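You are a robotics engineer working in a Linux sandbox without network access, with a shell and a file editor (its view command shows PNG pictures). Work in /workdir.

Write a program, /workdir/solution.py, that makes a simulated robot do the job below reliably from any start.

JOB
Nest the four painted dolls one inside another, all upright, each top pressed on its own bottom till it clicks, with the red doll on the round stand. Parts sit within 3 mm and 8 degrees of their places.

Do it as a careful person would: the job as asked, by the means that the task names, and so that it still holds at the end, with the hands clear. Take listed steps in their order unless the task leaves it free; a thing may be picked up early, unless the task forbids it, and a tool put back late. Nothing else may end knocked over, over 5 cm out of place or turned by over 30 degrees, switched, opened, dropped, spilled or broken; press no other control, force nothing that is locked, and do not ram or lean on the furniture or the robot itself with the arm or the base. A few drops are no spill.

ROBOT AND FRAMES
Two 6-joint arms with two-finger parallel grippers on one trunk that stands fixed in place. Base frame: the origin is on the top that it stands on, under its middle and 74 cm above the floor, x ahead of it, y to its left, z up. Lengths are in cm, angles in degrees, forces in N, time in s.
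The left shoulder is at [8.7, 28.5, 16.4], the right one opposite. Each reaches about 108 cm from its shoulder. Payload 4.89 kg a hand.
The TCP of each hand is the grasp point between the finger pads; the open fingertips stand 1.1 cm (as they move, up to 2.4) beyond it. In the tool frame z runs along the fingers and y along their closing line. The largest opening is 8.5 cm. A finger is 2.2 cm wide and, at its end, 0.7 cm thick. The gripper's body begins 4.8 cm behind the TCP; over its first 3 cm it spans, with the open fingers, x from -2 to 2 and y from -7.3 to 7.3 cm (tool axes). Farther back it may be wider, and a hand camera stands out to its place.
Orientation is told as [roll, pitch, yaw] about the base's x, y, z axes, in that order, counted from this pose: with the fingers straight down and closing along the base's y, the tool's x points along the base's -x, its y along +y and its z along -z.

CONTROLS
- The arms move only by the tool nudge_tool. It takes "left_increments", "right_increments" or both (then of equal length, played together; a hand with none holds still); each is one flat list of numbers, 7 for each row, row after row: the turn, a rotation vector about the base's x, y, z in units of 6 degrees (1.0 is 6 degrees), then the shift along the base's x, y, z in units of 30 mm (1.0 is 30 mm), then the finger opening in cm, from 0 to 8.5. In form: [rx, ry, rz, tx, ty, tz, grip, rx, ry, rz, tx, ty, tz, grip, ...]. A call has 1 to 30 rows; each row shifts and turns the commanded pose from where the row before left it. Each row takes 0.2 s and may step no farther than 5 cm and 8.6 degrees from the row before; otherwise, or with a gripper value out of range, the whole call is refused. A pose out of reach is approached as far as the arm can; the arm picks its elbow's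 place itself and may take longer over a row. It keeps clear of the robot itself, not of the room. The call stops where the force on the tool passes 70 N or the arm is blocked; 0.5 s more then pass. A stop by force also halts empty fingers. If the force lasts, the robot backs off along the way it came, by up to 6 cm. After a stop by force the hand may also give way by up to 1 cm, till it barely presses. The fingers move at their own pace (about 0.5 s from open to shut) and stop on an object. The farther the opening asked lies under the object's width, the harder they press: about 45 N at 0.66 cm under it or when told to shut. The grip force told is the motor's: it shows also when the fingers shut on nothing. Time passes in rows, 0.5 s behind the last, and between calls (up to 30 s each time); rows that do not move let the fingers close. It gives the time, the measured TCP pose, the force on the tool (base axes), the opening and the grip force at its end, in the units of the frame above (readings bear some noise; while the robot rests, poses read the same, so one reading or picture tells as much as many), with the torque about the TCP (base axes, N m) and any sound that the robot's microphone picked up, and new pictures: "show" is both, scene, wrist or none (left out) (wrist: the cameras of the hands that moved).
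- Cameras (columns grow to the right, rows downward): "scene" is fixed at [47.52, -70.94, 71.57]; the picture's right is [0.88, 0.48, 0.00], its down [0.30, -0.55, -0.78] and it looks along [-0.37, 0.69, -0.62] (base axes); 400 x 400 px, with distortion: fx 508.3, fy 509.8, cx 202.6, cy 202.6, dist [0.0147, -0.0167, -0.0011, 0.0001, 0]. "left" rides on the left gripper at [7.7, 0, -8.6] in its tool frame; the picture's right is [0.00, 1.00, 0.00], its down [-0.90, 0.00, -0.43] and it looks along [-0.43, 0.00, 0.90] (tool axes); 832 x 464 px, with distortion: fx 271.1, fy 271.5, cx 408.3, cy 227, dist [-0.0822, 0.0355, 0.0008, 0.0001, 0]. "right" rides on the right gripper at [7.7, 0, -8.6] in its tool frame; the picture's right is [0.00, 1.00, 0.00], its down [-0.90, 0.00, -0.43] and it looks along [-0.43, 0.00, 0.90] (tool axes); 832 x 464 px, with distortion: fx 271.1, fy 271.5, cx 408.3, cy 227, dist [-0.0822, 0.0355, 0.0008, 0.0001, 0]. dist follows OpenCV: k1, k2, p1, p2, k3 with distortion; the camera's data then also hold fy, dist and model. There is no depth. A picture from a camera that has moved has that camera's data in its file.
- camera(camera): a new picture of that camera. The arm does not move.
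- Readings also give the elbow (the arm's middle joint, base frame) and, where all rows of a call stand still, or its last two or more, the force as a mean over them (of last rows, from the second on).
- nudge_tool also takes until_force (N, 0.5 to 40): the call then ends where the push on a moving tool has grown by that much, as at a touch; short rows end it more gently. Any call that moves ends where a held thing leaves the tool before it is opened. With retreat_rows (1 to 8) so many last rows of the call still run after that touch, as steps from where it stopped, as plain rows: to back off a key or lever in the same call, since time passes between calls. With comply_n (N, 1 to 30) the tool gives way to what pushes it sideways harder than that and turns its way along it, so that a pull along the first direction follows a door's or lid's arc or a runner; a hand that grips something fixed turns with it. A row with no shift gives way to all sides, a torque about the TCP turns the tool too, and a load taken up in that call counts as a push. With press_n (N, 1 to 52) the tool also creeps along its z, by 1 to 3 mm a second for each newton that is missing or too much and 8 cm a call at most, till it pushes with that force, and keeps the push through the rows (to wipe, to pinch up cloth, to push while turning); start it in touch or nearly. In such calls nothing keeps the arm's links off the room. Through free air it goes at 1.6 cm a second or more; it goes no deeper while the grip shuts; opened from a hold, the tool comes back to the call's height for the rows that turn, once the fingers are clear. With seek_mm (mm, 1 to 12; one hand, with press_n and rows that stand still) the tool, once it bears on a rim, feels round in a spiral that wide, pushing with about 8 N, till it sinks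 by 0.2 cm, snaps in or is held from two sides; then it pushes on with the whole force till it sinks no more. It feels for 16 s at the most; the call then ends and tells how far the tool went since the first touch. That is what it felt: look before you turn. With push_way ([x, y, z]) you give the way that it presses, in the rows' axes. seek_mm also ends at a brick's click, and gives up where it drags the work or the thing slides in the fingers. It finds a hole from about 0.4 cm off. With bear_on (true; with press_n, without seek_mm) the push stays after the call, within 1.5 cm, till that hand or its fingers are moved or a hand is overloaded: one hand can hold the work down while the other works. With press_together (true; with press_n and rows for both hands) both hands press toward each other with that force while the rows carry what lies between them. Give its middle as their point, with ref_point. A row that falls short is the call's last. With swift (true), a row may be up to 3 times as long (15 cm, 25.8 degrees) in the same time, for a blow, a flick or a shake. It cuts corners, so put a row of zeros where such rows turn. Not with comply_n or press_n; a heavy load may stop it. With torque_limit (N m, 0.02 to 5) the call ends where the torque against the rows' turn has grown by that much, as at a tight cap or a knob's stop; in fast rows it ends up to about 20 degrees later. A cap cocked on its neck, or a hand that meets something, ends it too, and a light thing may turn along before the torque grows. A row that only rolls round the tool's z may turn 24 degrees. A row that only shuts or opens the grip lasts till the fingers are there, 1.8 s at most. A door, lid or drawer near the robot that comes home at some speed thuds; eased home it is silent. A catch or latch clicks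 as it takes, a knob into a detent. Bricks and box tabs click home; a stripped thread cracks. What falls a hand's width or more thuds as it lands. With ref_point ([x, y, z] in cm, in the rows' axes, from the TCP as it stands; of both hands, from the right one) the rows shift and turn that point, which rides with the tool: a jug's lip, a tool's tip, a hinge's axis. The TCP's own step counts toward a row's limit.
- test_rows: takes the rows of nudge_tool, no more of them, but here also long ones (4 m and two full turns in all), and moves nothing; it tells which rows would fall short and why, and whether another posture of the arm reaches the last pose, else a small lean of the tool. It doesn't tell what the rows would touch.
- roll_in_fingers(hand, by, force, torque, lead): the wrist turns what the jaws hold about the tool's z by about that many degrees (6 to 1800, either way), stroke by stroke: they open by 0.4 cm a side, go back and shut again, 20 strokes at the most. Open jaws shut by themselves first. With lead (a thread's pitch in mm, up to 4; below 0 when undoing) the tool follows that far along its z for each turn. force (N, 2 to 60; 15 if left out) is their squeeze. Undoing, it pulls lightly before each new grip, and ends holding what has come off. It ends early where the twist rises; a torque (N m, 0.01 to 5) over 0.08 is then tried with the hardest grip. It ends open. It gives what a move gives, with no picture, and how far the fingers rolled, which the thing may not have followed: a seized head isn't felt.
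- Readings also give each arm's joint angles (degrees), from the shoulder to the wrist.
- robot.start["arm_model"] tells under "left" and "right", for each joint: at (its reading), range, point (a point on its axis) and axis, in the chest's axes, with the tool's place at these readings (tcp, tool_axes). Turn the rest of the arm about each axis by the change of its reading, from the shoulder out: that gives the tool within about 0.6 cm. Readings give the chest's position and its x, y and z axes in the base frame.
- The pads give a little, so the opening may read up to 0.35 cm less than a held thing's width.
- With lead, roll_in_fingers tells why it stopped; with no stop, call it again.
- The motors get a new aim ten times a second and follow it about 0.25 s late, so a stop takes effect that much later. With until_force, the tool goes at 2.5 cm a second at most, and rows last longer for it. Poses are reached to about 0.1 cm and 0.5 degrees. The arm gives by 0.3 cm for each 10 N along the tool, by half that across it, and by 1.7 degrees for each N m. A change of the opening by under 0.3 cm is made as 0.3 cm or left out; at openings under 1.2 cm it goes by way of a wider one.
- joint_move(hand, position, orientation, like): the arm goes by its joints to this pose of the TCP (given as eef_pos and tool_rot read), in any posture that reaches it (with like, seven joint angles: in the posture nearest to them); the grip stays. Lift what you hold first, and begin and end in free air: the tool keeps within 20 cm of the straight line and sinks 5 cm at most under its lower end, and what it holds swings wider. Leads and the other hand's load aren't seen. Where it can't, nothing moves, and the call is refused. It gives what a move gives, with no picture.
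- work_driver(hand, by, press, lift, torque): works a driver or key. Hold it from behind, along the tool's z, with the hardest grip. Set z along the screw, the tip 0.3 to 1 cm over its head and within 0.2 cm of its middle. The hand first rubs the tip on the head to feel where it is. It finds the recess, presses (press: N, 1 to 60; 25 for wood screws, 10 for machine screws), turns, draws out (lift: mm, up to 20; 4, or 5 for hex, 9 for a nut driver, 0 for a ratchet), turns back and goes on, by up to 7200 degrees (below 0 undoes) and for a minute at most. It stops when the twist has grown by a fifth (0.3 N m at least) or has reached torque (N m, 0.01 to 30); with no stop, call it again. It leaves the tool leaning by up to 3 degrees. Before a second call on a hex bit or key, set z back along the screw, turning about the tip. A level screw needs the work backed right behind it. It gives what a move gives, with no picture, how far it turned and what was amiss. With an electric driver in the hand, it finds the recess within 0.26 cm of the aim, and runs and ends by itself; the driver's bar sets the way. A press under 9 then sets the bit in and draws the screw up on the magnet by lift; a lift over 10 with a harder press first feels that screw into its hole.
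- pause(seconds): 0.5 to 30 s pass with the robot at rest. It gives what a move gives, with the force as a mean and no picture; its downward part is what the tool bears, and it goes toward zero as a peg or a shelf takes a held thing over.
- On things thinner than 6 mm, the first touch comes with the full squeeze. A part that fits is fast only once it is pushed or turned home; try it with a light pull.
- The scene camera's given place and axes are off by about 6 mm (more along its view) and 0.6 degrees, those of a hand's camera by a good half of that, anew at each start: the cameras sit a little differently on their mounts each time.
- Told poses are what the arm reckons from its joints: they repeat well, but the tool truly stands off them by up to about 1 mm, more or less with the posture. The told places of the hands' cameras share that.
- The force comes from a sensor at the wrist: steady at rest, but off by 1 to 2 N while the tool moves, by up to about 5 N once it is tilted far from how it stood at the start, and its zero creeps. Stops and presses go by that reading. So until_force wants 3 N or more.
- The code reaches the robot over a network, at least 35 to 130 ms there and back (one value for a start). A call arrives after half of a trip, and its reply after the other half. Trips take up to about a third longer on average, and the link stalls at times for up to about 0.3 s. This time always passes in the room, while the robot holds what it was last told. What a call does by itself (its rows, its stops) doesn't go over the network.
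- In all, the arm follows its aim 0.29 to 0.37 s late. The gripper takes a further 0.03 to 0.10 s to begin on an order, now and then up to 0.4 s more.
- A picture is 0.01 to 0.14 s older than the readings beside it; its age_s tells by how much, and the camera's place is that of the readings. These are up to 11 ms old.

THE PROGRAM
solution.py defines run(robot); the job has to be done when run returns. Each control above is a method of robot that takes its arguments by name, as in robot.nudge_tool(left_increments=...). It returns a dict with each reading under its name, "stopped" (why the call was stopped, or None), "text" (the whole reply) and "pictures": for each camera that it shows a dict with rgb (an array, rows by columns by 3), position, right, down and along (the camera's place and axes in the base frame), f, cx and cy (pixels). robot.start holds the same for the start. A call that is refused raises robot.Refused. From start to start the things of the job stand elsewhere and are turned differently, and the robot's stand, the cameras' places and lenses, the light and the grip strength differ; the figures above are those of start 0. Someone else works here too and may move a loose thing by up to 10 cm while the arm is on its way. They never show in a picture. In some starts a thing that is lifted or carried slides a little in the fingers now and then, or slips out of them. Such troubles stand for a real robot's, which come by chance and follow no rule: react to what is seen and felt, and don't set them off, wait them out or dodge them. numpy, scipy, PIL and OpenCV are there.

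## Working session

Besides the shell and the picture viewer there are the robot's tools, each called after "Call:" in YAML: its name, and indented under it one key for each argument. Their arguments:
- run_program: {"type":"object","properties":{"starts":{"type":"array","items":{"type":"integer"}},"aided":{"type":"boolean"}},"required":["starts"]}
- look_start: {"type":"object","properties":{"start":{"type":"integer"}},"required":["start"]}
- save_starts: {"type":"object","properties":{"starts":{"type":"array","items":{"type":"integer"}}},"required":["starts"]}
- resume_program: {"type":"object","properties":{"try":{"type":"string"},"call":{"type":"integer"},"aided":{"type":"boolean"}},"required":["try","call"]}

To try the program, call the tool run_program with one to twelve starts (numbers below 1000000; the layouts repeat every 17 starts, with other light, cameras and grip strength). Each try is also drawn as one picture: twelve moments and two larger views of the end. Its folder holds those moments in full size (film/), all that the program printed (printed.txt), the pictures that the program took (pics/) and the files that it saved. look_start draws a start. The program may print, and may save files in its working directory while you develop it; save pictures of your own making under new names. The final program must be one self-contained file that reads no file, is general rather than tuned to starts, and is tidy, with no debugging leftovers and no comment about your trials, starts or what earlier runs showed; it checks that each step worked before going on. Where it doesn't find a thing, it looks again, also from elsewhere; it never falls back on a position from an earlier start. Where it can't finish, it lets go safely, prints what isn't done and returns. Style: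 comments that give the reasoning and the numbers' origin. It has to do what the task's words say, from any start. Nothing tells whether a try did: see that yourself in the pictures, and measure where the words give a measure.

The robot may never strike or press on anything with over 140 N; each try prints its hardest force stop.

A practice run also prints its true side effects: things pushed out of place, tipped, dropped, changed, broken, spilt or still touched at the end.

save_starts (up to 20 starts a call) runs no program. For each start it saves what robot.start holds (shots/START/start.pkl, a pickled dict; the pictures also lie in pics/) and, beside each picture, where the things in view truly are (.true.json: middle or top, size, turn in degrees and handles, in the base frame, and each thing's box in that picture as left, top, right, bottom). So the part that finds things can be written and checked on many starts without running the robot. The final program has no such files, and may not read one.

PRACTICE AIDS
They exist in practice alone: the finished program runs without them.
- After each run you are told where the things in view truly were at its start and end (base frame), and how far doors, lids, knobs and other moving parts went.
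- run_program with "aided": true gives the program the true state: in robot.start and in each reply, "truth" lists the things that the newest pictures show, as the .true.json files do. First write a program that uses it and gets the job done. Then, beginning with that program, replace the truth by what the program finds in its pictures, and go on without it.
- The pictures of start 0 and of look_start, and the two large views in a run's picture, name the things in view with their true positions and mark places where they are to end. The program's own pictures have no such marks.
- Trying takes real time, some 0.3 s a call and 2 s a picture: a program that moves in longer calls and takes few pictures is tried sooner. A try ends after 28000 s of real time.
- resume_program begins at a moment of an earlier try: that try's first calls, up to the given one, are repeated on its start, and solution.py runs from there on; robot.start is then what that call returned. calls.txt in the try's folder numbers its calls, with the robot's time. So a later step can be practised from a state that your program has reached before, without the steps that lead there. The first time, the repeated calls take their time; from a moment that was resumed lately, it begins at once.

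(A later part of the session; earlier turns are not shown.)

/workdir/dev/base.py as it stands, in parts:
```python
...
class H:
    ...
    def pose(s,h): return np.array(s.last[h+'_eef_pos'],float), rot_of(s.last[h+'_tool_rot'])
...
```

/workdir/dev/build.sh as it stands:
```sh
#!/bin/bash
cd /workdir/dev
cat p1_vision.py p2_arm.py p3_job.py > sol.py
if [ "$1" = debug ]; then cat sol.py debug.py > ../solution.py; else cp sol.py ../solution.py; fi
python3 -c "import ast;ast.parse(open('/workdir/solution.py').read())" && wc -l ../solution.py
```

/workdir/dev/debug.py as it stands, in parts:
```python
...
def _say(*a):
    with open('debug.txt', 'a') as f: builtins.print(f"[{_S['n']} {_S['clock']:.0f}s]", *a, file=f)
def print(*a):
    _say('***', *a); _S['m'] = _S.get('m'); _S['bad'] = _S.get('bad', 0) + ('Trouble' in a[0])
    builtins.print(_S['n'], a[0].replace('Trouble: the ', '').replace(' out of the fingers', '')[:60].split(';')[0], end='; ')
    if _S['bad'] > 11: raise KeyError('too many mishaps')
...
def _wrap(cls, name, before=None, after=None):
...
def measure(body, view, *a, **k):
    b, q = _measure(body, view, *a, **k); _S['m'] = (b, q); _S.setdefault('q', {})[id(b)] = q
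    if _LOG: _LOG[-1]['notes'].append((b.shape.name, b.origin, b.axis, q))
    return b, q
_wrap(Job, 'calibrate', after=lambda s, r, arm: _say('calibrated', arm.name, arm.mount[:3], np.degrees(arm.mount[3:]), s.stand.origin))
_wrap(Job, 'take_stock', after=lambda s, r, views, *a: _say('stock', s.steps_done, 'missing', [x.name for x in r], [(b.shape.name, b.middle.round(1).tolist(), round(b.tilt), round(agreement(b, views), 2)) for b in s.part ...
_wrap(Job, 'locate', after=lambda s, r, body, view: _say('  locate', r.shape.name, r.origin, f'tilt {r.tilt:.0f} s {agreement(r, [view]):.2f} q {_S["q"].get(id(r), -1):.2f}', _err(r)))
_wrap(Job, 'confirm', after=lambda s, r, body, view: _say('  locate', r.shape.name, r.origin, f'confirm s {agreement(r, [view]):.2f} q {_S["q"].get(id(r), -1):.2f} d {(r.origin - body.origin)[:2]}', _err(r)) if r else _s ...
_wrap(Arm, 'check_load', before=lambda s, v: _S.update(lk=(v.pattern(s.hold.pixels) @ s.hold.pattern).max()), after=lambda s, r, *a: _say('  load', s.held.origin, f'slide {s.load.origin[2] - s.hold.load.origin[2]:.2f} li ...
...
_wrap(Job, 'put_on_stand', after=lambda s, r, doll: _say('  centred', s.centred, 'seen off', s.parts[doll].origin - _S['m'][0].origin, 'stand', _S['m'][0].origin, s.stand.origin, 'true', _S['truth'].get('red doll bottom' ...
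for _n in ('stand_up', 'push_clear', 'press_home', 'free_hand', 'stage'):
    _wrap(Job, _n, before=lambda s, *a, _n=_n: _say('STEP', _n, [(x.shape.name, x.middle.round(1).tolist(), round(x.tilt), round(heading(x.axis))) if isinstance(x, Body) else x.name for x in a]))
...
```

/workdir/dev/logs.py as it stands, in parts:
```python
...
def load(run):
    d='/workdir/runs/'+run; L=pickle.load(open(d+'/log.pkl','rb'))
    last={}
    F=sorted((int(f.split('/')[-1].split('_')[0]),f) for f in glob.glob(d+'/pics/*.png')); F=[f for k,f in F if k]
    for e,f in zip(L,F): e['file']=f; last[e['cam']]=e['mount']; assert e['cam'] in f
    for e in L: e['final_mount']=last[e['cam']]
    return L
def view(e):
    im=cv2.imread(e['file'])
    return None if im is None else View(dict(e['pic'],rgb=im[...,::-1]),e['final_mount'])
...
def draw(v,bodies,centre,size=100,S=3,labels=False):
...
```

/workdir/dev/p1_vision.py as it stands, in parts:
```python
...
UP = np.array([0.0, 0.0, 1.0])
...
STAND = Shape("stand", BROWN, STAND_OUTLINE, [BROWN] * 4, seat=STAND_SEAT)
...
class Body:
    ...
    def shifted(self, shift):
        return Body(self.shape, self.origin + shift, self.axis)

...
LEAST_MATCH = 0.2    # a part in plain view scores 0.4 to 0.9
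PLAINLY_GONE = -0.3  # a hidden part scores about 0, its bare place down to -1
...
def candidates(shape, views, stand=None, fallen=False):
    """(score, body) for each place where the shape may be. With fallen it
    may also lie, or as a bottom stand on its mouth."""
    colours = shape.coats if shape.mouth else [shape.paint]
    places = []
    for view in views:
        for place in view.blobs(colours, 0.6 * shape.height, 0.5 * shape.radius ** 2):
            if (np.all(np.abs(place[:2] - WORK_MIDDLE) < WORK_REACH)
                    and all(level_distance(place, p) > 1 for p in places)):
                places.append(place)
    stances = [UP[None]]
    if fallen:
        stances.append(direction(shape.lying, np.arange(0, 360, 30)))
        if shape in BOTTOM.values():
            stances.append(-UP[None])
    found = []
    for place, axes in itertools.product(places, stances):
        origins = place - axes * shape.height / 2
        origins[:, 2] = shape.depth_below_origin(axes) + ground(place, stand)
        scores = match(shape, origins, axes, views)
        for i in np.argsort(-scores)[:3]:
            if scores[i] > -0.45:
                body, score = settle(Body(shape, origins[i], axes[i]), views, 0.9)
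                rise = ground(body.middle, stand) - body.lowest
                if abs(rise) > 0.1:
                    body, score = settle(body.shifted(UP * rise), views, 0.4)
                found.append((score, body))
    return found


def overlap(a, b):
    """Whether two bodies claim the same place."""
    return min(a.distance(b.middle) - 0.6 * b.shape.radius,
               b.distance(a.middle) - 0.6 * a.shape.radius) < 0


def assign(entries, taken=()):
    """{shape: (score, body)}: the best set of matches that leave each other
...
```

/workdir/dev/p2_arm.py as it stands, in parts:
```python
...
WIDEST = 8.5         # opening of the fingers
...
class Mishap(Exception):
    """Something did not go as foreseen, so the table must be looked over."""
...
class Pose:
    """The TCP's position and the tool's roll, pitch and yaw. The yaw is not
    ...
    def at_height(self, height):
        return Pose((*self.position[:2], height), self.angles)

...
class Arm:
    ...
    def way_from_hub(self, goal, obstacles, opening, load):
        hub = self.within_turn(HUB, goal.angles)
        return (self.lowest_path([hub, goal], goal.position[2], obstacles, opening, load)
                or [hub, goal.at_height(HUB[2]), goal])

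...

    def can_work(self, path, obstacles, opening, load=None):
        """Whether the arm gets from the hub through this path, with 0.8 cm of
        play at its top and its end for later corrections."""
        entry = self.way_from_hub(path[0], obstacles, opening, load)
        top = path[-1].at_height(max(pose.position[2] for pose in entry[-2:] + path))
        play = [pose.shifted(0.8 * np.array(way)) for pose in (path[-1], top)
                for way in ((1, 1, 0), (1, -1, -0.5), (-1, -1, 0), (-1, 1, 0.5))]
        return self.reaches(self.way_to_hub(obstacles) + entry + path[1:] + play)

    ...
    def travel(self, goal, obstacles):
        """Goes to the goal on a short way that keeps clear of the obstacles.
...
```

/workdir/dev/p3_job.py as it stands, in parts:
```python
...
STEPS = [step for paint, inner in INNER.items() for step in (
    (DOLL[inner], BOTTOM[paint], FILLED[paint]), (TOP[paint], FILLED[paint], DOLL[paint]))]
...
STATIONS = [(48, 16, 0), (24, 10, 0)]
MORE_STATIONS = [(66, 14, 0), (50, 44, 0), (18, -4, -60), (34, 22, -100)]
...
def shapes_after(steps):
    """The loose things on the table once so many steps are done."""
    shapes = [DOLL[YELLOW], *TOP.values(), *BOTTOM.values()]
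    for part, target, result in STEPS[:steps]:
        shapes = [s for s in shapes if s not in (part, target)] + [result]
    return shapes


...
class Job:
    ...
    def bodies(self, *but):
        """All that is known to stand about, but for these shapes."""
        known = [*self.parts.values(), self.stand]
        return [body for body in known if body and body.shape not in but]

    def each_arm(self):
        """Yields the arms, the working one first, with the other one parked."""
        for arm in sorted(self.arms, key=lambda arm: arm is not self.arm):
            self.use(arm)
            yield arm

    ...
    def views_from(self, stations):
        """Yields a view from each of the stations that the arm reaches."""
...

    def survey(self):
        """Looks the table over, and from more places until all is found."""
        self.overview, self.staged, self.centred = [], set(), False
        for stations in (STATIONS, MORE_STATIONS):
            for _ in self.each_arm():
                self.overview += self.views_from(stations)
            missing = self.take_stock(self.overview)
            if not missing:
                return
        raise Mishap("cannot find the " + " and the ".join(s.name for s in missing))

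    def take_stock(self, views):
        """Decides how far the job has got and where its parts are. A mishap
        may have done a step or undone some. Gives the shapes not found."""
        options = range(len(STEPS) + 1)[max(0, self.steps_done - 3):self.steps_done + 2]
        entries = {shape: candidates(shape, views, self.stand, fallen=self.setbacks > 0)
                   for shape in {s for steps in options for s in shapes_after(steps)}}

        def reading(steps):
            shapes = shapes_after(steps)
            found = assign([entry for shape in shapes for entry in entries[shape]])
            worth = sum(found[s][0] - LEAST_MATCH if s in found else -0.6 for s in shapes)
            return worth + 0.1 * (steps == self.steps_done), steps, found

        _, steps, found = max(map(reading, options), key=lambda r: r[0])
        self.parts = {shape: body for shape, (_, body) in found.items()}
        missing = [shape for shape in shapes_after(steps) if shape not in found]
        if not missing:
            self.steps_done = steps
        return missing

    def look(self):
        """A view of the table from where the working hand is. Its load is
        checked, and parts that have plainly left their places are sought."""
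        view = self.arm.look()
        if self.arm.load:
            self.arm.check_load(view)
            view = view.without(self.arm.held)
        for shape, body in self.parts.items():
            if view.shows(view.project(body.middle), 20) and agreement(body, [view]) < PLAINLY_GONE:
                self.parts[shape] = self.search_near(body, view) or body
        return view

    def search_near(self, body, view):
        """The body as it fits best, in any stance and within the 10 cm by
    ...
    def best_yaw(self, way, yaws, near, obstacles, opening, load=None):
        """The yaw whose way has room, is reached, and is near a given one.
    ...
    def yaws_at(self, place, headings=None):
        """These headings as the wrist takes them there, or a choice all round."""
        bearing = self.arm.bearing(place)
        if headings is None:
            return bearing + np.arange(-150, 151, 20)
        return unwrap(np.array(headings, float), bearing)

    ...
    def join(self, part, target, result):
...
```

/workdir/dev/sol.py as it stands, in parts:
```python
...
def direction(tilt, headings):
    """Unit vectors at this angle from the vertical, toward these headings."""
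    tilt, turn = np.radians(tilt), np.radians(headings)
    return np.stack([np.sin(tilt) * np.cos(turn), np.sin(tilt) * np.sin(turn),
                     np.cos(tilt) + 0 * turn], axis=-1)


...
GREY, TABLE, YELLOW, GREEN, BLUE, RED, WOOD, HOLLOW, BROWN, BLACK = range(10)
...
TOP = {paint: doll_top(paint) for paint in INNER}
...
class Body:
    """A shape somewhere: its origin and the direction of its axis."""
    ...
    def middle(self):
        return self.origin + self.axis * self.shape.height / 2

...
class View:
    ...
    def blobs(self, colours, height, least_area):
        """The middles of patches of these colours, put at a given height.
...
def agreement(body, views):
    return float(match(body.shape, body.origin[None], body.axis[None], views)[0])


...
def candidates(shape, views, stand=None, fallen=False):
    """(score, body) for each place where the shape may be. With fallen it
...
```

Call:
run_program:
  starts: [100,101,102,103,104,105,106,107,108,109,110,111]
  aided: true

```text
start 100: the program ran to its end; ended at 439 s after 523 calls; force stops 0; side effects: none; picture: runs/017_start100/film.png
truly, at the start (base frame, cm): red doll bottom middle [38.4, -7.8, 2.7], turned 125.0 degrees; blue doll bottom middle [46.1, 18.2, 2.2], turned 163.0 degrees; green doll bottom middle [31.4, -17.2, 1.6], turned -117.0 degrees; little yellow doll middle [40.2, 20.2, 2.0], turned 135.0 degrees; green doll top middle [23.1, 36.1, 1.9], turned -152.0 degrees; blue doll top middle [13.8, -21.3, 2.7], turned 54.0 degrees; red doll top middle [13.1, 9.5, 3.4], turned -107.0 degrees
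truly, at the end (base frame, cm): red doll bottom middle [30.4, 5.0, 4.3], turned 130.0 degrees; red doll top middle [30.4, 5.0, 10.0], turned -112.0 degrees
523 The dolls are nested and on the stand.;

start 101: the program ran to its end; ended at 1382 s after 923 calls; force stops 0; side effects: none; picture: runs/017_start101/film.png
truly, at the start (base frame, cm): red doll bottom middle [36.6, -4.2, 2.7], turned -14.0 degrees; blue doll bottom middle [25.5, 14.0, 2.2], turned 27.0 degrees; green doll bottom middle [14.4, -2.9, 1.6], turned -146.0 degrees; little yellow doll middle [21.1, -6.3, 2.0], turned 141.0 degrees; green doll top middle [41.2, 4.6, 1.9], turned -129.0 degrees; blue doll top middle [27.1, -14.4, 2.7], turned 148.0 degrees; red doll top middle [15.0, 12.0, 3.4], turned 134.0 degrees
truly, at the end (base frame, cm): red doll bottom middle [36.6, -4.2, 2.7], turned -14.0 degrees; blue doll bottom middle [25.5, 14.0, 2.2], turned 27.0 degrees; green doll bottom middle [14.4, -2.9, 1.6], turned -146.0 degrees; little yellow doll middle [14.5, -3.0, 2.4], turned -163.0 degrees; green doll top middle [31.4, 8.7, 1.3], turned -107.0 degrees; blue doll top middle [27.1, -14.4, 2.7], turned 148.0 degrees; red doll top middle [15.0, 12.0, 3.4], turned 134.0 degrees
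161 green top slipped; 233 Trouble: cannot find the green top; 302 Trouble: cannot find the green top; 371 Trouble: cannot find the green top; 440 Trouble: cannot find the green top; 509 Trouble: cannot find the green top; 578 Trouble: cannot find the green top; 647 Trouble: cannot find the green top; 716 Trouble: cannot find the green top; 785 Trouble: cannot find the green top; 854 Trouble: cannot find the green top; 923 Trouble: cannot find the green top; EXC KeyError('too many mishaps')

start 102: the program ran to its end; ended at 570 s after 599 calls; force stops 0; side effects: none; picture: runs/017_start102/film.png
truly, at the start (base frame, cm): red doll bottom middle [34.9, 6.0, 2.7], turned -97.0 degrees; blue doll bottom middle [26.9, 2.2, 2.2], turned 79.0 degrees; green doll bottom middle [23.4, 28.6, 1.6], turned 115.0 degrees; green doll top middle [28.0, -14.3, 1.9], turned 82.0 degrees; blue doll top middle [1.1, 17.8, 2.7], turned 45.0 degrees; red doll top middle [9.3, -5.3, 3.4], turned 163.0 degrees; paint brush middle [56.0, -26.0, 0.6], turned -15.0 degrees; painted wooden egg middle [55.0, 58.0, 3.5], turned -90.0 degrees; paint pot middle [55.0, -40.0, 2.6], turned -90.0 degrees
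truly, at the end (base frame, cm): red doll bottom middle [14.5, 10.0, 4.3], turned -174.0 degrees; red doll top middle [14.5, 10.0, 10.0], turned 78.0 degrees
517 A part has moved; 599 The dolls are nested and on the stand.;

start 103: the program ran to its end; ended at 394 s after 373 calls; force stops 0; side effects: none; picture: runs/017_start103/film.png
truly, at the start (base frame, cm): red doll bottom middle [40.8, 0.6, 2.7], turned 121.0 degrees; blue doll bottom middle [22.7, 13.3, 2.2], turned 142.0 degrees; green doll bottom middle [38.0, -26.5, 1.6], turned 85.0 degrees; little yellow doll middle [45.0, -11.6, 2.0], turned -88.0 degrees; green doll top middle [28.9, 28.5, 1.9], turned 100.0 degrees; blue doll top middle [24.1, -18.9, 2.7], turned 10.0 degrees; red doll top middle [34.2, 20.9, 3.4], turned -33.0 degrees
truly, at the end (base frame, cm): red doll bottom middle [30.5, 4.9, 4.3], turned 118.0 degrees; red doll top middle [30.5, 4.9, 10.0], turned -32.0 degrees
289 A part has moved; 373 The dolls are nested and on the stand.;

start 104: the program ran to its end; ended at 446 s after 524 calls; force stops 0; side effects: none; picture: runs/017_start104/film.png
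truly, at the start (base frame, cm): red doll bottom middle [36.9, -18.3, 2.7], turned -26.0 degrees; blue doll bottom middle [34.9, 30.6, 2.2], turned 7.0 degrees; green doll bottom middle [9.2, 5.0, 1.6], turned 1.0 degrees; little yellow doll middle [18.3, 1.5, 2.0], turned -16.0 degrees; green doll top middle [33.8, 42.0, 1.9], turned -133.0 degrees; blue doll top middle [27.2, -6.9, 2.7], turned -94.0 degrees; red doll top middle [25.5, 41.1, 3.4], turned -7.0 degrees; paint pot middle [-10.0, 60.0, 2.6], turned 90.0 degrees
truly, at the end (base frame, cm): red doll bottom middle [30.5, 10.1, 4.3], turned -29.0 degrees; red doll top middle [30.5, 10.1, 10.0], turned -2.0 degrees
524 The dolls are nested and on the stand.;

start 105: the program ran to its end; ended at 540 s after 503 calls; force stops 0; side effects: none; picture: runs/017_start105/film.png
truly, at the start (base frame, cm): red doll bottom middle [28.2, 25.4, 2.7], turned 23.0 degrees; blue doll bottom middle [22.2, -9.9, 2.2], turned 64.0 degrees; green doll bottom middle [22.1, -22.9, 1.6], turned 37.0 degrees; little yellow doll middle [22.5, 18.2, 2.0], turned -18.0 degrees; green doll top middle [31.9, 17.4, 1.9], turned 10.0 degrees; blue doll top middle [25.1, -1.7, 2.7], turned 36.0 degrees; red doll top middle [45.9, 16.3, 3.4], turned 41.0 degrees; paint brush middle [28.3, 65.1, 0.6], turned 120.0 degrees
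truly, at the end (base frame, cm): red doll bottom middle [32.1, 10.2, 4.3], turned 19.0 degrees; red doll top middle [32.1, 10.2, 10.0], turned 31.0 degrees; paint pot middle [38.9, 74.2, 2.6], turned 45.0 degrees; paint brush middle [28.3, 65.1, 0.6], turned 120.0 degrees
249 blue top slipped; 426 right arm fell short; 503 The dolls are nested and on the stand.;

start 106: the program ran to its end; ended at 368 s after 350 calls; force stops 0; side effects: none; picture: runs/017_start106/film.png
truly, at the start (base frame, cm): red doll bottom middle [13.4, -15.7, 2.7], turned -62.0 degrees; blue doll bottom middle [32.8, 36.8, 2.2], turned -170.0 degrees; green doll bottom middle [23.6, 18.5, 1.6], turned 180.0 degrees; little yellow doll middle [16.7, 3.6, 2.0], turned 153.0 degrees; green doll top middle [43.0, 2.0, 1.9], turned -146.0 degrees; blue doll top middle [29.9, -1.4, 2.7], turned -113.0 degrees; red doll top middle [35.8, 26.5, 3.4], turned 171.0 degrees; paint pot middle [38.9, 74.2, 2.6], turned 45.0 degrees; paint brush middle [28.3, 65.1, 0.6], turned 120.0 degrees
truly, at the end (base frame, cm): red doll bottom middle [32.1, 10.2, 4.3], turned -65.0 degrees; red doll top middle [32.1, 10.2, 10.0], turned 163.0 degrees
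350 The dolls are nested and on the stand.;

start 107: the program ran to its end; ended at 538 s after 520 calls; force stops 0; side effects: none; picture: runs/017_start107/film.png
truly, at the start (base frame, cm): red doll bottom middle [19.5, -11.6, 2.7], turned -12.0 degrees; blue doll bottom middle [32.6, -11.1, 2.2], turned -109.0 degrees; green doll bottom middle [46.1, -28.5, 1.6], turned -81.0 degrees; little yellow doll middle [16.9, -25.4, 2.0], turned -65.0 degrees; green doll top middle [42.4, 27.8, 1.9], turned 19.0 degrees; blue doll top middle [38.1, -18.8, 2.7], turned 70.0 degrees; red doll top middle [29.8, 19.6, 3.4], turned -13.0 degrees
truly, at the end (base frame, cm): red doll bottom middle [25.5, 0.0, 4.3], turned -7.0 degrees; blue doll bottom middle [25.5, 0.1, 4.2], turned -92.0 degrees; blue doll top middle [25.5, 0.1, 8.5], turned 100.0 degrees; red doll top middle [25.5, 0.0, 10.0], turned -3.0 degrees
160 A part has moved; 184 yellow doll slipped; 306 green doll slipped; 520 The dolls are nested and on the stand.;

start 108: the program ran to its end; ended at 905 s after 842 calls; force stops 0; side effects: none; picture: runs/017_start108/film.png
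truly, at the start (base frame, cm): red doll bottom middle [25.3, -12.4, 2.7], turned 63.0 degrees; blue doll bottom middle [40.2, 11.2, 2.2], turned -147.0 degrees; green doll bottom middle [10.9, 0.7, 1.6], turned -34.0 degrees; little yellow doll middle [5.1, 11.5, 2.0], turned 53.0 degrees; green doll top middle [33.0, -2.9, 1.9], turned -24.0 degrees; blue doll top middle [10.5, -23.7, 2.7], turned 179.0 degrees; red doll top middle [19.7, 36.7, 3.4], turned -1.0 degrees
truly, at the end (base frame, cm): red doll bottom middle [20.5, 5.0, 4.3], turned 51.0 degrees; red doll top middle [20.5, 5.0, 10.0], turned -30.0 degrees
120 yellow doll slipped; 222 yellow doll slipped; 346 green top slipped; 430 green doll slipped; 584 blue doll slipped; 842 The dolls are nested and on the stand.;

start 109: the program ran to its end; ended at 468 s after 487 calls; force stops 0; side effects: none; picture: runs/017_start109/film.png
truly, at the start (base frame, cm): red doll bottom middle [34.3, 26.1, 2.7], turned -29.0 degrees; blue doll bottom middle [19.2, 10.6, 2.2], turned 68.0 degrees; green doll bottom middle [15.7, -6.4, 1.6], turned -98.0 degrees; little yellow doll middle [31.7, 6.4, 2.0], turned 106.0 degrees; green doll top middle [8.3, -28.9, 1.9], turned -49.0 degrees; blue doll top middle [24.9, 22.6, 2.7], turned -151.0 degrees; red doll top middle [42.2, -23.2, 3.4], turned -12.0 degrees; paint pot middle [65.0, -50.0, 2.6], turned -90.0 degrees; paint brush middle [66.0, -36.0, 0.6], turned -15.0 degrees
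truly, at the end (base frame, cm): red doll bottom middle [24.5, -0.1, 4.3], turned -36.0 degrees; blue doll bottom middle [24.6, -0.1, 4.2], turned 55.0 degrees; green doll bottom middle [24.6, -0.2, 4.0], turned -103.0 degrees; little yellow doll middle [24.7, -0.2, 4.8], turned 132.0 degrees; green doll top middle [24.6, -0.2, 7.1], turned -75.0 degrees; red doll top middle [24.5, -0.1, 10.0], turned -11.0 degrees
106 A part has moved; 487 The dolls are nested and on the stand.;

start 110: the program ran to its end; ended at 418 s after 372 calls; force stops 0; side effects: none; picture: runs/017_start110/film.png
truly, at the start (base frame, cm): red doll bottom middle [38.1, 8.0, 2.7], turned -127.0 degrees; blue doll bottom middle [50.5, 5.2, 2.2], turned -75.0 degrees; green doll bottom middle [29.9, -20.2, 1.6], turned 16.0 degrees; little yellow doll middle [16.7, 0.7, 2.0], turned 16.0 degrees; green doll top middle [39.1, 24.8, 1.9], turned -27.0 degrees; blue doll top middle [11.5, -10.8, 2.7], turned 123.0 degrees; red doll top middle [28.3, 21.7, 3.4], turned 73.0 degrees; paint pot middle [31.8, 67.2, 2.6], turned 45.0 degrees; paint brush middle [21.2, 58.0, 0.6], turned 120.0 degrees
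truly, at the end (base frame, cm): red doll bottom middle [25.1, 3.2, 4.3], turned -122.0 degrees; red doll top middle [25.1, 3.2, 10.0], turned 64.0 degrees; paint pot middle [31.8, 67.2, 2.6], turned 45.0 degrees; paint brush middle [21.2, 58.0, 0.6], turned 120.0 degrees
372 The dolls are nested and on the stand.;

start 111: the program ran to its end; ended at 453 s after 467 calls; force stops 0; side effects: none; picture: runs/017_start111/film.png
truly, at the start (base frame, cm): red doll bottom middle [39.7, -10.0, 2.7], turned 98.0 degrees; blue doll bottom middle [19.0, 5.3, 2.2], turned 11.0 degrees; green doll bottom middle [15.4, -24.6, 1.6], turned -170.0 degrees; little yellow doll middle [38.0, 7.2, 2.0], turned 142.0 degrees; green doll top middle [44.7, 8.5, 1.9], turned -75.0 degrees; blue doll top middle [21.7, -7.3, 2.7], turned -52.0 degrees; red doll top middle [19.2, 17.1, 3.4], turned -164.0 degrees
truly, at the end (base frame, cm): red doll bottom middle [30.5, 0.0, 4.3], turned 94.0 degrees; blue doll bottom middle [30.6, 0.0, 4.2], turned -5.0 degrees; green doll bottom middle [30.6, 0.1, 4.0], turned -126.0 degrees; little yellow doll middle [30.5, 0.1, 4.8], turned -175.0 degrees; green doll top middle [30.6, 0.1, 7.1], turned -30.0 degrees; blue doll top middle [30.6, 0.0, 8.5], turned -53.0 degrees; red doll top middle [30.5, 0.0, 10.0], turned -165.0 degrees
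467 The dolls are nested and on the stand.;
```

```bash
cd /workdir/dev; python3 t_bias.py 017 | grep -E 'hover|load|look'; grep -E '\*\*\*|STEP|stock|None tests|Error|lower False|NOT' ../runs/017_start101/debug.txt | cut -c1-200 | head -8; grep -B12 -A3 'fell short' ../runs/017_start105/debug.txt | cut -c1-220; cat > t_top.py <<'EOF'
from logs import *
L=load('017_start101')
ims=[]
for e in L:
    if 161<e['n']<233 and 'green doll top' in e['truth']:
        t=e['truth']['green doll top']; v=view(e); print(e['n'],e['cam'],t)
        ims.append(np.vstack([draw(v,[],t['centre'],70,3),draw(v,[],t['centre'],70,3,True)]))
cv2.imwrite('v.png',np.hstack(ims[:6]))
EOF
python3 t_top.py | head -4
```

```text
('hover', 'left') 46 tool [0.034 0.   ] [0.058 0.039] base [-0.023  0.01 ] [0.058 0.045]
('hover', 'right') 21 tool [ 0.061 -0.031] [0.062 0.059] base [-0.02  -0.059] [0.08  0.041]
('load', 'left') 108 tool [0.051 0.015] [0.059 0.042] base [-0.035  0.031] [0.053 0.055]
('load', 'right') 48 tool [ 0.078 -0.04 ] [0.059 0.075] base [-0.033 -0.074] [0.084 0.056]
('look', 'left') 46 tool [-0.04  -0.002] [0.057 0.038] base [ 0.033 -0.012] [0.053 0.048]
('look', 'right') 21 tool [-0.013 -0.019] [0.053 0.071] base [ 0.018 -0.015] [0.076 0.045]
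[95 97s] stock 0 missing [] [('yellow doll', [21.2, -6.2, 2.0], 0, 0.77), ('red top', [15.0, 11.9, 3.4], 0, 0.72), ('green top', [41.2, 4.6, 1.9], 0, 0.69), ('blue top', [27.1, -14.4, 2.7], 0, 0.66), 
[161 158s] *** Trouble: the green top slipped out of the fingers; looking the table over.
[161 158s] STEP free_hand []
[189 189s] stock 1 missing ['green top'] [('red top', [15.0, 12.0, 3.4], 0, 0.7), ('blue top', [27.1, -14.5, 2.7], 0, 0.64), ('blue bottom', [25.5, 14.0, 2.2], 0, 0.6), ('red bottom', [36.6, -4.3, 2.7
[233 244s] stock 1 missing ['green top'] [('blue top', [27.2, -14.4, 2.7], 0, 0.71), ('red top', [14.9, 12.0, 3.4], 0, 0.6), ('blue bottom', [25.4, 14.0, 2.2], 0, 0.56), ('red bottom', [36.6, -4.2, 2.
[233 244s] *** Trouble: cannot find the green top; looking the table over.
[233 244s] STEP free_hand []
[258 304s] stock 1 missing ['green top'] [('red top', [14.9, 12.0, 3.4], 0, 0.7), ('blue top', [27.1, -14.4, 2.7], 0, 0.66), ('blue bottom', [25.5, 13.9, 2.2], 0, 0.61), ('red bottom', [36.4, -4.2, 2.
[391 415s]   locate red bottom with a doll in it [28.23 25.35  0.  ] tilt 0 s 0.55 q 0.92 err [ 0.03 -0.05  0.03] ttilt 0
[393 415s] PLAN red top -> red bottom with a doll in it [28.23 25.35  0.  ] right [ 0. -5.  0.] tests 89
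[399 421s]   locate red top [45.92 16.23  0.  ] tilt 0 s 0.66 q 0.93 err [ 0.02 -0.07  0.02] ttilt 0
[403 427s]   locate red top [45.84 16.23  0.  ] tilt 0 s 0.72 q 0.92 err [-0.06 -0.07  0.02] ttilt 0
[408 432s]   locate red top [45.85 16.19  0.  ] tilt 0 s 0.66 q 0.85 err [-0.05 -0.11  0.02] ttilt 0
[415 439s]   load [35.77 24.09 11.15] slide 0.00 like 0.98 tilt 0 gap 4.16 err [-0.03 -0.11 -0.03] ttilt 0
[415 439s]   locate red bottom with a doll in it [28.3  25.35  0.  ] tilt 0 s 0.54 q 0.91 err [ 0.1  -0.05  0.03] ttilt 0
[418 442s]   load [28.29 25.38 11.09] slide 0.00 like 0.96 tilt 0 gap 4.16 err [-0.01 -0.12  0.01] ttilt 0
[418 442s]   locate red bottom with a doll in it [28.23 25.35  0.  ] confirm s 0.25 q 0.95 d [-0.08  0.  ] err [ 0.03 -0.05  0.03] ttilt 0
[423 449s]   heard snap stopped stopped in row 4 (right hand): the force on the tool changed by as much as was asked; the commanded pose now l [28.19, 25.4, 10.55] [0.3, 0.3, -1.6]
[423 449s]   push -0.7
[423 449s]   lower True off [-0.03 -0.02  0.58] clicked True gap 4.04
[426 452s] *** Trouble: the right arm fell short; looking the table over.
[426 452s] STEP free_hand []
[460 490s] stock 6 missing [] [('red doll', [28.2, 25.5, 5.9], 0, 0.47)]
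[462 490s] PLAN red doll -> stand [32.17 10.18  0.  ] left [0. 2. 0.] tests 103
170 left {'name': 'green doll top', 'centre': [31.4, 8.7, 1.3], 'size': [3.3, 3.3, 3.8], 'yaw': -107.0, 'tilt': 103, 'foot_top_z': [-1.2, 3.8]}
175 left {'name': 'green doll top', 'centre': [31.4, 8.7, 1.3], 'size': [3.3, 3.3, 3.8], 'yaw': -107.0, 'tilt': 103, 'foot_top_z': [-1.2, 3.8]}
184 right {'name': 'green doll top', 'centre': [31.4, 8.7, 1.3], 'size': [3.3, 3.3, 3.8], 'yaw': -107.0, 'tilt': 103, 'foot_top_z': [-1.2, 3.8]}
189 right {'name': 'green doll top', 'centre': [31.4, 8.7, 1.3], 'size': [3.3, 3.3, 3.8], 'yaw': -107.0, 'tilt': 103, 'foot_top_z': [-1.2, 3.8]}
```

View /workdir/dev/v.png

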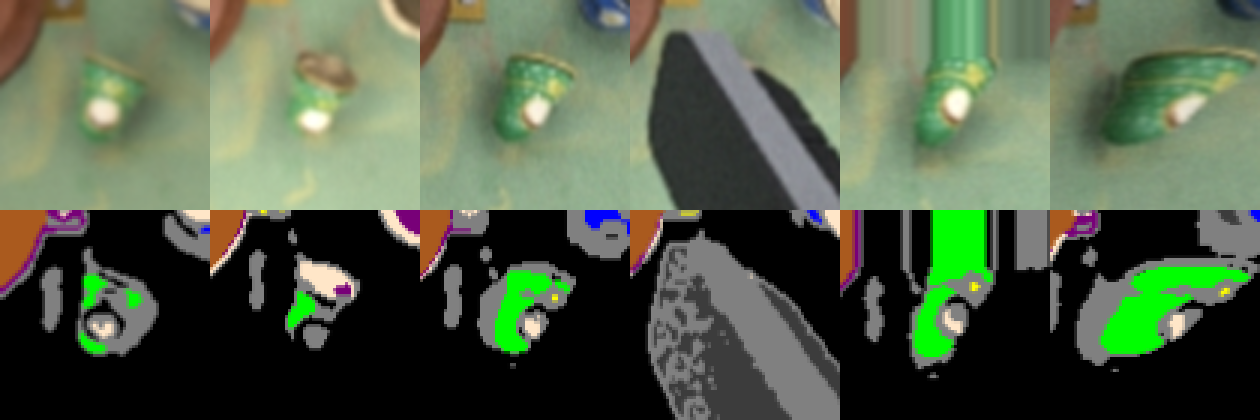

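```bash
cd /workdir/dev; cat > t_top.py <<'EOF'
from logs import *
L=load('017_start101'); sh=TOP[GREEN]
V=[(e,view(e)) for e in L if 161<e['n']<=233]
b=Body(sh,[0,0,0],direction(103,0)); 
best=max(((agreement(bb,[v for e,v in V]),h,bb) for h in range(0,360,10) for ax in [direction(103,h)] for bb in [Body(sh,np.array([31.4,8.7,1.3])-ax*sh.height/2,ax)]),key=lambda x:x[0]); print(best[:2]); b=best[2]
for e,v in V:
    B=v.blobs([GREEN],2.3,0.1); B=[p.round(1).tolist() for p in B if abs(p[0]-30)<50 and abs(p[1])<58]
    print(e['n'],e['cam'],f'{agreement(b,[v]):.2f}',measure(b,v)[1].__round__(2),B)
for vs in (V[:4],V): print([(round(s,2),c.middle.round(1).tolist(),round(c.tilt)) for s,c in sorted(candidates(sh,[v for e,v in vs],None,True),key=lambda x:-x[0])[:6]])
EOF
python3 t_top.py; sed -n '/^\[426/,+0p' ../runs/017_start105/debug.txt | head -2;  sed -n 420,428p ../runs/017_start105/calls.txt | cut -c1-260; grep -E '^39[23] ' ../runs/017_start105/tests.txt
```

```text
(0.15180926283497898, 340)
170 left 0.02 0.48 [[15.7, -1.3, 2.3], [16.6, -2.3, 2.3], [30.5, 8.2, 2.3], [31.0, 10.2, 2.3], [33.2, 8.3, 2.3]]
175 left -0.16 0.83 [[30.9, 8.1, 2.3]]
184 right 0.38 0.85 [[16.0, -4.4, 2.3], [16.7, -3.1, 2.3], [31.3, 7.8, 2.3]]
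189 right 0.00 0.0 []
194 right 0.41 0.86 []
199 right 0.55 0.64 [[31.3, 7.4, 2.3]]
204 right 0.25 0.87 [[-13.9, 36.7, 2.3], [30.9, 7.8, 2.3]]
209 right 0.00 0.0 [[15.9, -4.8, 2.3]]
218 left 0.14 0.56 [[31.4, 10.2, 2.3], [33.7, 8.3, 2.3]]
223 left 0.04 0.5 [[16.1, -0.6, 2.3], [32.0, 10.5, 2.3]]
228 left 0.03 0.86 [[30.8, 7.9, 2.3]]
233 left -0.28 0.6 [[31.3, 10.4, 2.3], [15.6, -0.7, 2.3]]
[(0.1, [31.5, 8.6, 1.2], 103), (0.07, [31.4, 8.5, 1.2], 103), (0.05, [31.1, 8.7, 1.9], 0), (0.01, [31.5, 8.3, 1.2], 103)]
[(0.16, [31.4, 8.6, 1.2], 103), (0.16, [31.5, 8.7, 1.2], 103), (0.14, [31.4, 8.6, 1.2], 103), (0.06, [31.0, 8.7, 1.9], 0), (0.04, [-14.9, 35.7, 1.2], 103), (0.03, [-14.8, 35.6, 1.2], 103)]
[426 452s] *** Trouble: the right arm fell short; looking the table over.
[426 452s] STEP free_hand []
420 443.8 s nudge_tool
421 444.8 s nudge_tool
422 447.6 s nudge_tool
423 449.1 s nudge_tool
424 450.2 s nudge_tool
425 451.4 s nudge_tool
426 452.3 s nudge_tool
427 455.9 s pause
428 456.1 s test_rows
392 every row is in reach
393 every row is in reach
```

```bash
cd /workdir/dev; python3 - <<'EOF'
p=open('p3_job.py').read()
old=p[p.index("    def survey(self):"):p.index("    def look(self):")]
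new='''    def survey(self):
        """Looks the table over, and from more places until all is found."""
        self.overview, self.staged, self.centred = [], set(), False
        for stations in (STATIONS, MORE_STATIONS):
            for _ in self.each_arm():
                self.overview += self.views_from(stations)
            steps, hints = self.take_stock(self.overview)
            missing = [shape.name for shape in hints if not self.seek(hints[shape])]
            if not missing:
                self.steps_done = steps
                return
        raise Mishap("cannot find the " + " and the ".join(missing))

    def take_stock(self, views):
        """Decides how far the job has got, since a mishap may have done a step
        or undone some, and notes where the parts are. Gives the number of
        steps done, and the faint matches for each shape that is missing."""
        options = range(len(STEPS) + 1)[max(0, self.steps_done - 3):self.steps_done + 2]
        entries = {shape: candidates(shape, views, self.stand, fallen=self.setbacks > 0)
                   for shape in {s for steps in options for s in shapes_after(steps)}}

        def reading(steps):
            shapes = shapes_after(steps)
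            found = assign([entry for shape in shapes for entry in entries[shape]])
            worth = sum(found[s][0] - LEAST_MATCH if s in found else -0.6 for s in shapes)
            return worth + 0.1 * (steps == self.steps_done), steps, found

        _, steps, found = max(map(reading, options), key=lambda r: r[0])
        self.parts = {shape: body for shape, (_, body) in found.items()}
        return steps, {shape: entries[shape] for shape in shapes_after(steps) if shape not in found}

    def seek(self, hints):
        """Looks closely at the three best faint matches, since from afar a
        face and trimmings blur into the table. Tells whether one is the part."""
        tried = self.bodies(STAND)
        limit = len(tried) + 3
        for score, body in sorted(hints, key=lambda hint: -hint[0]):
            if (score > PLAINLY_GONE and len(tried) < limit
                    and not any(overlap(body, other) for other in tried)):
                tried.append(body)
                view = self.look_at(body)
                found = view and self.search_near(body, view)
                if found and agreement(found, [view]) > 1.5 * LEAST_MATCH:
                    self.parts[body.shape] = found
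                    return True
        return False

    def look_at(self, body):
        """A view from 13 cm over a body, if an arm gets there."""
        for arm in self.each_arm():
            for pitch in (0, 25, 45):
                def way(yaw):
                    return [Pose(body.middle + 13 * UP, (0, pitch, yaw))]

                yaw = self.best_yaw(way, self.yaws_at(body.middle)[::2], arm.pose.angles[2],
                                    self.bodies(), WIDEST)
                if yaw is not None:
                    arm.travel(way(yaw)[0], self.bodies())
                    return arm.look()
        return None

'''
p=p.replace(old,new)
open('p3_job.py','w').write(p)
p=open('p2_arm.py').read()
old=p[p.index("    def can_work(self"):p.index("        play = [pose.shifted")]
new='''    def can_work(self, path, obstacles, opening, load=None):
        """Whether the arm gets from the hub through this path and up again by
        8 cm, with 0.8 cm of play at both heights for later corrections."""
        entry = self.way_from_hub(path[0], obstacles, opening, load)
        top = path[-1].at_height(max(pose.position[2] for pose in
                                     entry[-2:] + path + [path[-1].shifted(8 * UP)]))
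'''
p=p.replace(old,new)
open('p2_arm.py','w').write(p)
p=open('p1_vision.py').read()
p=p.replace("0.6 * shape.height, 0.5 * shape.radius ** 2)","0.6 * shape.height, 0.3 * shape.radius ** 2)")
open('p1_vision.py','w').write(p)
d=open('debug.py').read()
d=d.replace("_say('stock', s.steps_done, 'missing', [x.name for x in r],","_say('stock', r[0], 'missing', [x.name for x in r[1]],")
d=d.replace("('stand_up', 'push_clear',","('look_at', 'stand_up', 'push_clear',")
d=d.replace("_wrap(Job, 'confirm'","_wrap(Job, 'seek', after=lambda s, r, h: _say('STEP seek', r))\n_wrap(Job, 'confirm'")
open('debug.py','w').write(d)
EOF
./build.sh debug; cd ..; grep -c . /dev/null; for r in runs/01[67]_*; do echo -n "$r: $(grep -oE 'slide (-0\.[2-9]|0\.[2-9]|1\.)[0-9]*' $r/debug.txt | uniq | cut -d' ' -f2 | tr '\n' ' ') drops $(grep -c slipped $r/debug.txt) minlike $(grep -oE 'like [0-9.]+' $r/debug.txt | sort | head -1) | "; done
```

```text
1732 ../solution.py
0
runs/016_start11:  drops 0 minlike like 0.74 | runs/016_start12:  drops 0 minlike like 0.89 | runs/016_start14:  drops 0 minlike like 0.84 | runs/016_start15:  drops 2 minlike like 0.87 | runs/016_start16: 0.35  drops 1 minlike like 0.60 | runs/016_start2:  drops 0 minlike like 0.91 | runs/016_start5:  drops 0 minlike like 0.87 | runs/016_start6:  drops 0 minlike like 0.69 | runs/016_start8:  drops 0 minlike like 0.86 | runs/016_start9:  drops 0 minlike like 0.81 | runs/017_start100:  drops 0 minlike like 0.81 | runs/017_start101:  drops 1 minlike like 0.82 | runs/017_start102:  drops 0 minlike like 0.83 | runs/017_start103:  drops 0 minlike like 0.89 | runs/017_start104:  drops 0 minlike like 0.86 | runs/017_start105: 0.40  drops 1 minlike like 0.69 | runs/017_start106:  drops 0 minlike like 0.77 | runs/017_start107:  drops 2 minlike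 like 0.91 | runs/017_start108:  drops 5 minlike like 0.62 | runs/017_start109:  drops 0 minlike like 0.80 | runs/017_start110:  drops 0 minlike like 0.86 | runs/017_start111: 0.35  drops 0 minlike like 0.83 | 
```

Call:
run_program:
  starts: [101,112,113,114,115,116,117,118,119,120,121,122]
  aided: true

```text
start 101: the program ran to its end; ended at 1396 s after 1170 calls; force stops 0; side effects: none; picture: runs/018_start101/film.png
truly, at the start (base frame, cm): red doll bottom middle [36.6, -4.2, 2.7], turned -14.0 degrees; blue doll bottom middle [25.5, 14.0, 2.2], turned 27.0 degrees; green doll bottom middle [14.4, -2.9, 1.6], turned -146.0 degrees; little yellow doll middle [21.1, -6.3, 2.0], turned 141.0 degrees; green doll top middle [41.2, 4.6, 1.9], turned -129.0 degrees; blue doll top middle [27.1, -14.4, 2.7], turned 148.0 degrees; red doll top middle [15.0, 12.0, 3.4], turned 134.0 degrees
truly, at the end (base frame, cm): red doll bottom middle [25.5, 0.0, 4.3], turned -19.0 degrees; red doll top middle [25.5, 0.0, 10.0], turned 117.0 degrees
197 green doll slipped; 312 Trouble: cannot find the green doll; 413 Trouble: cannot find the green doll; 512 Trouble: cannot find the green doll; 612 Trouble: cannot find the green doll; 711 Trouble: cannot find the green doll; 843 A part has moved; 937 blue doll slipped; 1170 The dolls are nested and on the stand.;

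start 112: the program ran to its end; ended at 406 s after 360 calls; force stops 0; side effects: none; picture: runs/018_start112/film.png
truly, at the start (base frame, cm): red doll bottom middle [16.6, -2.0, 2.7], turned -7.0 degrees; blue doll bottom middle [40.4, 19.4, 2.2], turned 106.0 degrees; green doll bottom middle [41.8, 2.3, 1.6], turned -162.0 degrees; little yellow doll middle [26.6, -0.9, 2.0], turned 51.0 degrees; green doll top middle [30.4, 30.5, 1.9], turned 84.0 degrees; blue doll top middle [40.7, -22.8, 2.7], turned 13.0 degrees; red doll top middle [28.3, 21.4, 3.4], turned -54.0 degrees
truly, at the end (base frame, cm): red doll bottom middle [30.6, 10.0, 4.3], turned -2.0 degrees; red doll top middle [30.6, 10.0, 10.0], turned -52.0 degrees
360 The dolls are nested and on the stand.;

start 113: the program ran to its end; ended at 376 s after 354 calls; force stops 0; side effects: none; picture: runs/018_start113/film.png
truly, at the start (base frame, cm): red doll bottom middle [26.7, 28.7, 2.7], turned -139.0 degrees; blue doll bottom middle [31.0, 41.8, 2.2], turned -89.0 degrees; green doll bottom middle [29.7, -4.7, 1.6], turned 60.0 degrees; little yellow doll middle [25.3, 7.6, 2.0], turned 143.0 degrees; green doll top middle [31.8, 4.1, 1.9], turned 16.0 degrees; blue doll top middle [44.0, -3.0, 2.7], turned -171.0 degrees; red doll top middle [37.4, 24.0, 3.4], turned -123.0 degrees
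truly, at the end (base frame, cm): red doll bottom middle [30.4, 15.0, 4.3], turned -145.0 degrees; red doll top middle [30.4, 15.0, 10.0], turned -120.0 degrees
354 The dolls are nested and on the stand.;

start 114: the program ran to its end; ended at 407 s after 372 calls; force stops 0; side effects: none; picture: runs/018_start114/film.png
truly, at the start (base frame, cm): red doll bottom middle [22.8, 9.8, 2.7], turned -94.0 degrees; blue doll bottom middle [29.6, 21.7, 2.2], turned -98.0 degrees; green doll bottom middle [36.8, 14.6, 1.6], turned 37.0 degrees; little yellow doll middle [9.1, -6.0, 2.0], turned -52.0 degrees; green doll top middle [39.8, 21.2, 1.9], turned -72.0 degrees; blue doll top middle [34.4, -20.6, 2.7], turned 166.0 degrees; red doll top middle [44.9, -7.4, 3.4], turned -143.0 degrees
truly, at the end (base frame, cm): red doll bottom middle [30.4, -0.1, 4.3], turned -97.0 degrees; red doll top middle [30.4, -0.1, 10.0], turned -142.0 degrees
110 A part has moved; 372 The dolls are nested and on the stand.;

start 115: the program ran to its end; ended at 451 s after 411 calls; force stops 0; side effects: none; picture: runs/018_start115/film.png
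truly, at the start (base frame, cm): red doll bottom middle [52.2, -23.6, 2.7], turned 154.0 degrees; blue doll bottom middle [35.0, -16.4, 2.2], turned 143.0 degrees; green doll bottom middle [24.6, 0.2, 1.6], turned -63.0 degrees; little yellow doll middle [24.9, -13.9, 2.0], turned -56.0 degrees; green doll top middle [18.1, 3.3, 1.9], turned 14.0 degrees; blue doll top middle [14.5, -22.1, 2.7], turned -80.0 degrees; red doll top middle [29.0, 21.9, 3.4], turned -63.0 degrees
truly, at the end (base frame, cm): red doll bottom middle [30.4, -5.1, 4.3], turned 168.0 degrees; blue doll bottom middle [30.4, -5.1, 4.2], turned 161.0 degrees; green doll top middle [30.5, -5.1, 7.1], turned 35.0 degrees; blue doll top middle [30.4, -5.1, 8.5], turned -56.0 degrees; red doll top middle [30.4, -5.1, 10.0], turned -63.0 degrees
221 blue top is not where it was; 411 The dolls are nested and on the stand.;

start 116: the program ran to its end; ended at 878 s after 691 calls; force stops 0; side effects: none; picture: runs/018_start116/film.png
truly, at the start (base frame, cm): red doll bottom middle [12.4, -2.8, 2.7], turned 27.0 degrees; blue doll bottom middle [32.2, -12.7, 2.2], turned 172.0 degrees; green doll bottom middle [5.3, -25.0, 1.6], turned 170.0 degrees; little yellow doll middle [36.9, -5.4, 2.0], turned -110.0 degrees; green doll top middle [30.2, 14.1, 1.9], turned 156.0 degrees; blue doll top middle [22.6, -9.9, 2.7], turned 4.0 degrees; red doll top middle [24.4, 35.7, 3.4], turned -139.0 degrees
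truly, at the end (base frame, cm): red doll bottom middle [12.4, -2.8, 2.7], turned 27.0 degrees; blue doll bottom middle [32.2, -12.7, 2.2], turned 172.0 degrees; green doll top middle [32.2, -12.8, 5.1], turned 152.0 degrees; blue doll top middle [23.6, -7.5, 1.8], turned -47.0 degrees; red doll top middle [24.4, 35.7, 3.4], turned -139.0 degrees
239 blue top slipped; 283 fingers met something beside the blue top; 325 fingers met something beside the blue top; 363 fingers met something beside the blue top; 403 fingers met something beside the blue top; 447 fingers met something beside the blue top; 489 fingers met something beside the blue top; 527 fingers met something beside the blue top; 567 fingers met something beside the blue top; 611 fingers met something beside the blue top; 653 fingers met something beside the blue top; 691 fingers met something beside the blue top; EXC KeyError('too many mishaps')

start 117: the program ran to its end; ended at 814 s after 579 calls; force stops 0; side effects: none; picture: runs/018_start117/film.png
truly, at the start (base frame, cm): red doll bottom middle [38.4, -7.8, 2.7], turned 125.0 degrees; blue doll bottom middle [46.1, 18.2, 2.2], turned 163.0 degrees; green doll bottom middle [31.4, -17.2, 1.6], turned -117.0 degrees; little yellow doll middle [40.2, 20.2, 2.0], turned 135.0 degrees; green doll top middle [23.1, 36.1, 1.9], turned -152.0 degrees; blue doll top middle [13.8, -21.3, 2.7], turned 54.0 degrees; red doll top middle [13.1, 9.5, 3.4], turned -107.0 degrees
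truly, at the end (base frame, cm): red doll bottom middle [38.4, -7.8, 2.7], turned 125.0 degrees; green doll bottom middle [31.4, -17.2, 1.6], turned -117.0 degrees; little yellow doll middle [35.8, 20.0, 1.0], turned -88.0 degrees; green doll top middle [23.1, 36.1, 1.9], turned -152.0 degrees; blue doll top middle [13.8, -21.3, 2.7], turned 54.0 degrees; red doll top middle [13.1, 9.5, 3.4], turned -107.0 degrees
102 A part has moved; 154 fingers met something beside the yellow doll; 195 fingers met something beside the yellow doll; 233 fingers met something beside the yellow doll; 271 fingers met something beside the yellow doll; 309 fingers met something beside the yellow doll; 349 fingers met something beside the yellow doll; 387 fingers met something beside the yellow doll; 425 fingers met something beside the yellow doll; 463 fingers met something beside the yellow doll; 503 fingers met something beside the yellow doll; 541 fingers met something beside the yellow doll; 579 fingers met something beside the yellow doll; EXC KeyError('too many mishaps')

start 118: the program ran to its end; ended at 383 s after 365 calls; force stops 0; side effects: none; picture: runs/018_start118/film.png
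truly, at the start (base frame, cm): red doll bottom middle [36.6, -4.2, 2.7], turned -14.0 degrees; blue doll bottom middle [25.5, 14.0, 2.2], turned 27.0 degrees; green doll bottom middle [14.4, -2.9, 1.6], turned -146.0 degrees; little yellow doll middle [21.1, -6.3, 2.0], turned 141.0 degrees; green doll top middle [41.2, 4.6, 1.9], turned -129.0 degrees; blue doll top middle [27.1, -14.4, 2.7], turned 148.0 degrees; red doll top middle [15.0, 12.0, 3.4], turned 134.0 degrees
truly, at the end (base frame, cm): red doll bottom middle [25.4, 0.0, 4.3], turned -20.0 degrees; red doll top middle [25.4, 0.0, 10.0], turned 133.0 degrees
365 The dolls are nested and on the stand.;

start 119: the program ran to its end; ended at 534 s after 598 calls; force stops 0; side effects: none; picture: runs/018_start119/film.png
truly, at the start (base frame, cm): red doll bottom middle [34.9, 6.0, 2.7], turned -97.0 degrees; blue doll bottom middle [26.9, 2.2, 2.2], turned 79.0 degrees; green doll bottom middle [23.4, 28.6, 1.6], turned 115.0 degrees; little yellow doll middle [-7.2, 37.2, 2.0], turned 125.0 degrees; green doll top middle [28.0, -14.3, 1.9], turned 82.0 degrees; blue doll top middle [1.1, 17.8, 2.7], turned 45.0 degrees; red doll top middle [9.3, -5.3, 3.4], turned 163.0 degrees; painted wooden egg middle [55.0, 58.0, 3.5], turned -90.0 degrees; paint brush middle [56.0, -26.0, 0.6], turned -15.0 degrees
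truly, at the end (base frame, cm): red doll bottom middle [14.5, 9.9, 4.3], turned -175.0 degrees; red doll top middle [14.5, 9.9, 10.0], turned 80.0 degrees
598 The dolls are nested and on the stand.;

start 120: the program ran to its end; ended at 515 s after 481 calls; force stops 0; side effects: none; picture: runs/018_start120/film.png
truly, at the start (base frame, cm): red doll bottom middle [40.8, 0.6, 2.7], turned 121.0 degrees; blue doll bottom middle [22.7, 13.3, 2.2], turned 142.0 degrees; green doll bottom middle [38.0, -26.5, 1.6], turned 85.0 degrees; little yellow doll middle [45.0, -11.6, 2.0], turned -88.0 degrees; green doll top middle [28.9, 28.5, 1.9], turned 100.0 degrees; blue doll top middle [24.1, -18.9, 2.7], turned 10.0 degrees; red doll top middle [34.2, 20.9, 3.4], turned -33.0 degrees
truly, at the end (base frame, cm): red doll bottom middle [30.5, 5.1, 4.3], turned 128.0 degrees; red doll top middle [30.5, 5.1, 10.0], turned -24.0 degrees
232 blue top slipped; 407 red doll has turned in the fingers; 481 The dolls are nested and on the stand.;

start 121: the program ran to its end; ended at 460 s after 547 calls; force stops 0; side effects: none; picture: runs/018_start121/film.png
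truly, at the start (base frame, cm): red doll bottom middle [36.9, -18.3, 2.7], turned -26.0 degrees; blue doll bottom middle [34.9, 30.6, 2.2], turned 7.0 degrees; green doll bottom middle [9.2, 5.0, 1.6], turned 1.0 degrees; little yellow doll middle [18.3, 1.5, 2.0], turned -16.0 degrees; green doll top middle [33.8, 42.0, 1.9], turned -133.0 degrees; blue doll top middle [27.2, -6.9, 2.7], turned -94.0 degrees; red doll top middle [25.5, 41.1, 3.4], turned -7.0 degrees; paint pot middle [-10.0, 60.0, 2.6], turned 90.0 degrees
truly, at the end (base frame, cm): red doll bottom middle [30.5, 10.0, 4.3], turned -29.0 degrees; red doll top middle [30.5, 10.0, 10.0], turned -22.0 degrees
547 The dolls are nested and on the stand.;

start 122: the program ran to its end; ended at 484 s after 476 calls; force stops 0; side effects: none; picture: runs/018_start122/film.png
truly, at the start (base frame, cm): red doll bottom middle [28.2, 25.4, 2.7], turned 23.0 degrees; blue doll bottom middle [22.2, -9.9, 2.2], turned 64.0 degrees; green doll bottom middle [22.1, -22.9, 1.6], turned 37.0 degrees; little yellow doll middle [22.5, 18.2, 2.0], turned -18.0 degrees; green doll top middle [31.9, 17.4, 1.9], turned 10.0 degrees; blue doll top middle [25.1, -1.7, 2.7], turned 36.0 degrees; red doll top middle [45.9, 16.3, 3.4], turned 41.0 degrees; paint pot middle [38.9, 74.2, 2.6], turned 45.0 degrees; paint brush middle [28.3, 65.1, 0.6], turned 120.0 degrees
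truly, at the end (base frame, cm): red doll bottom middle [32.3, 10.2, 4.3], turned 19.0 degrees; red doll top middle [32.3, 10.2, 10.0], turned 43.0 degrees; paint pot middle [38.9, 74.2, 2.6], turned 45.0 degrees; paint brush middle [28.3, 65.1, 0.6], turned 120.0 degrees
215 green doll slipped; 476 The dolls are nested and on the stand.;
```

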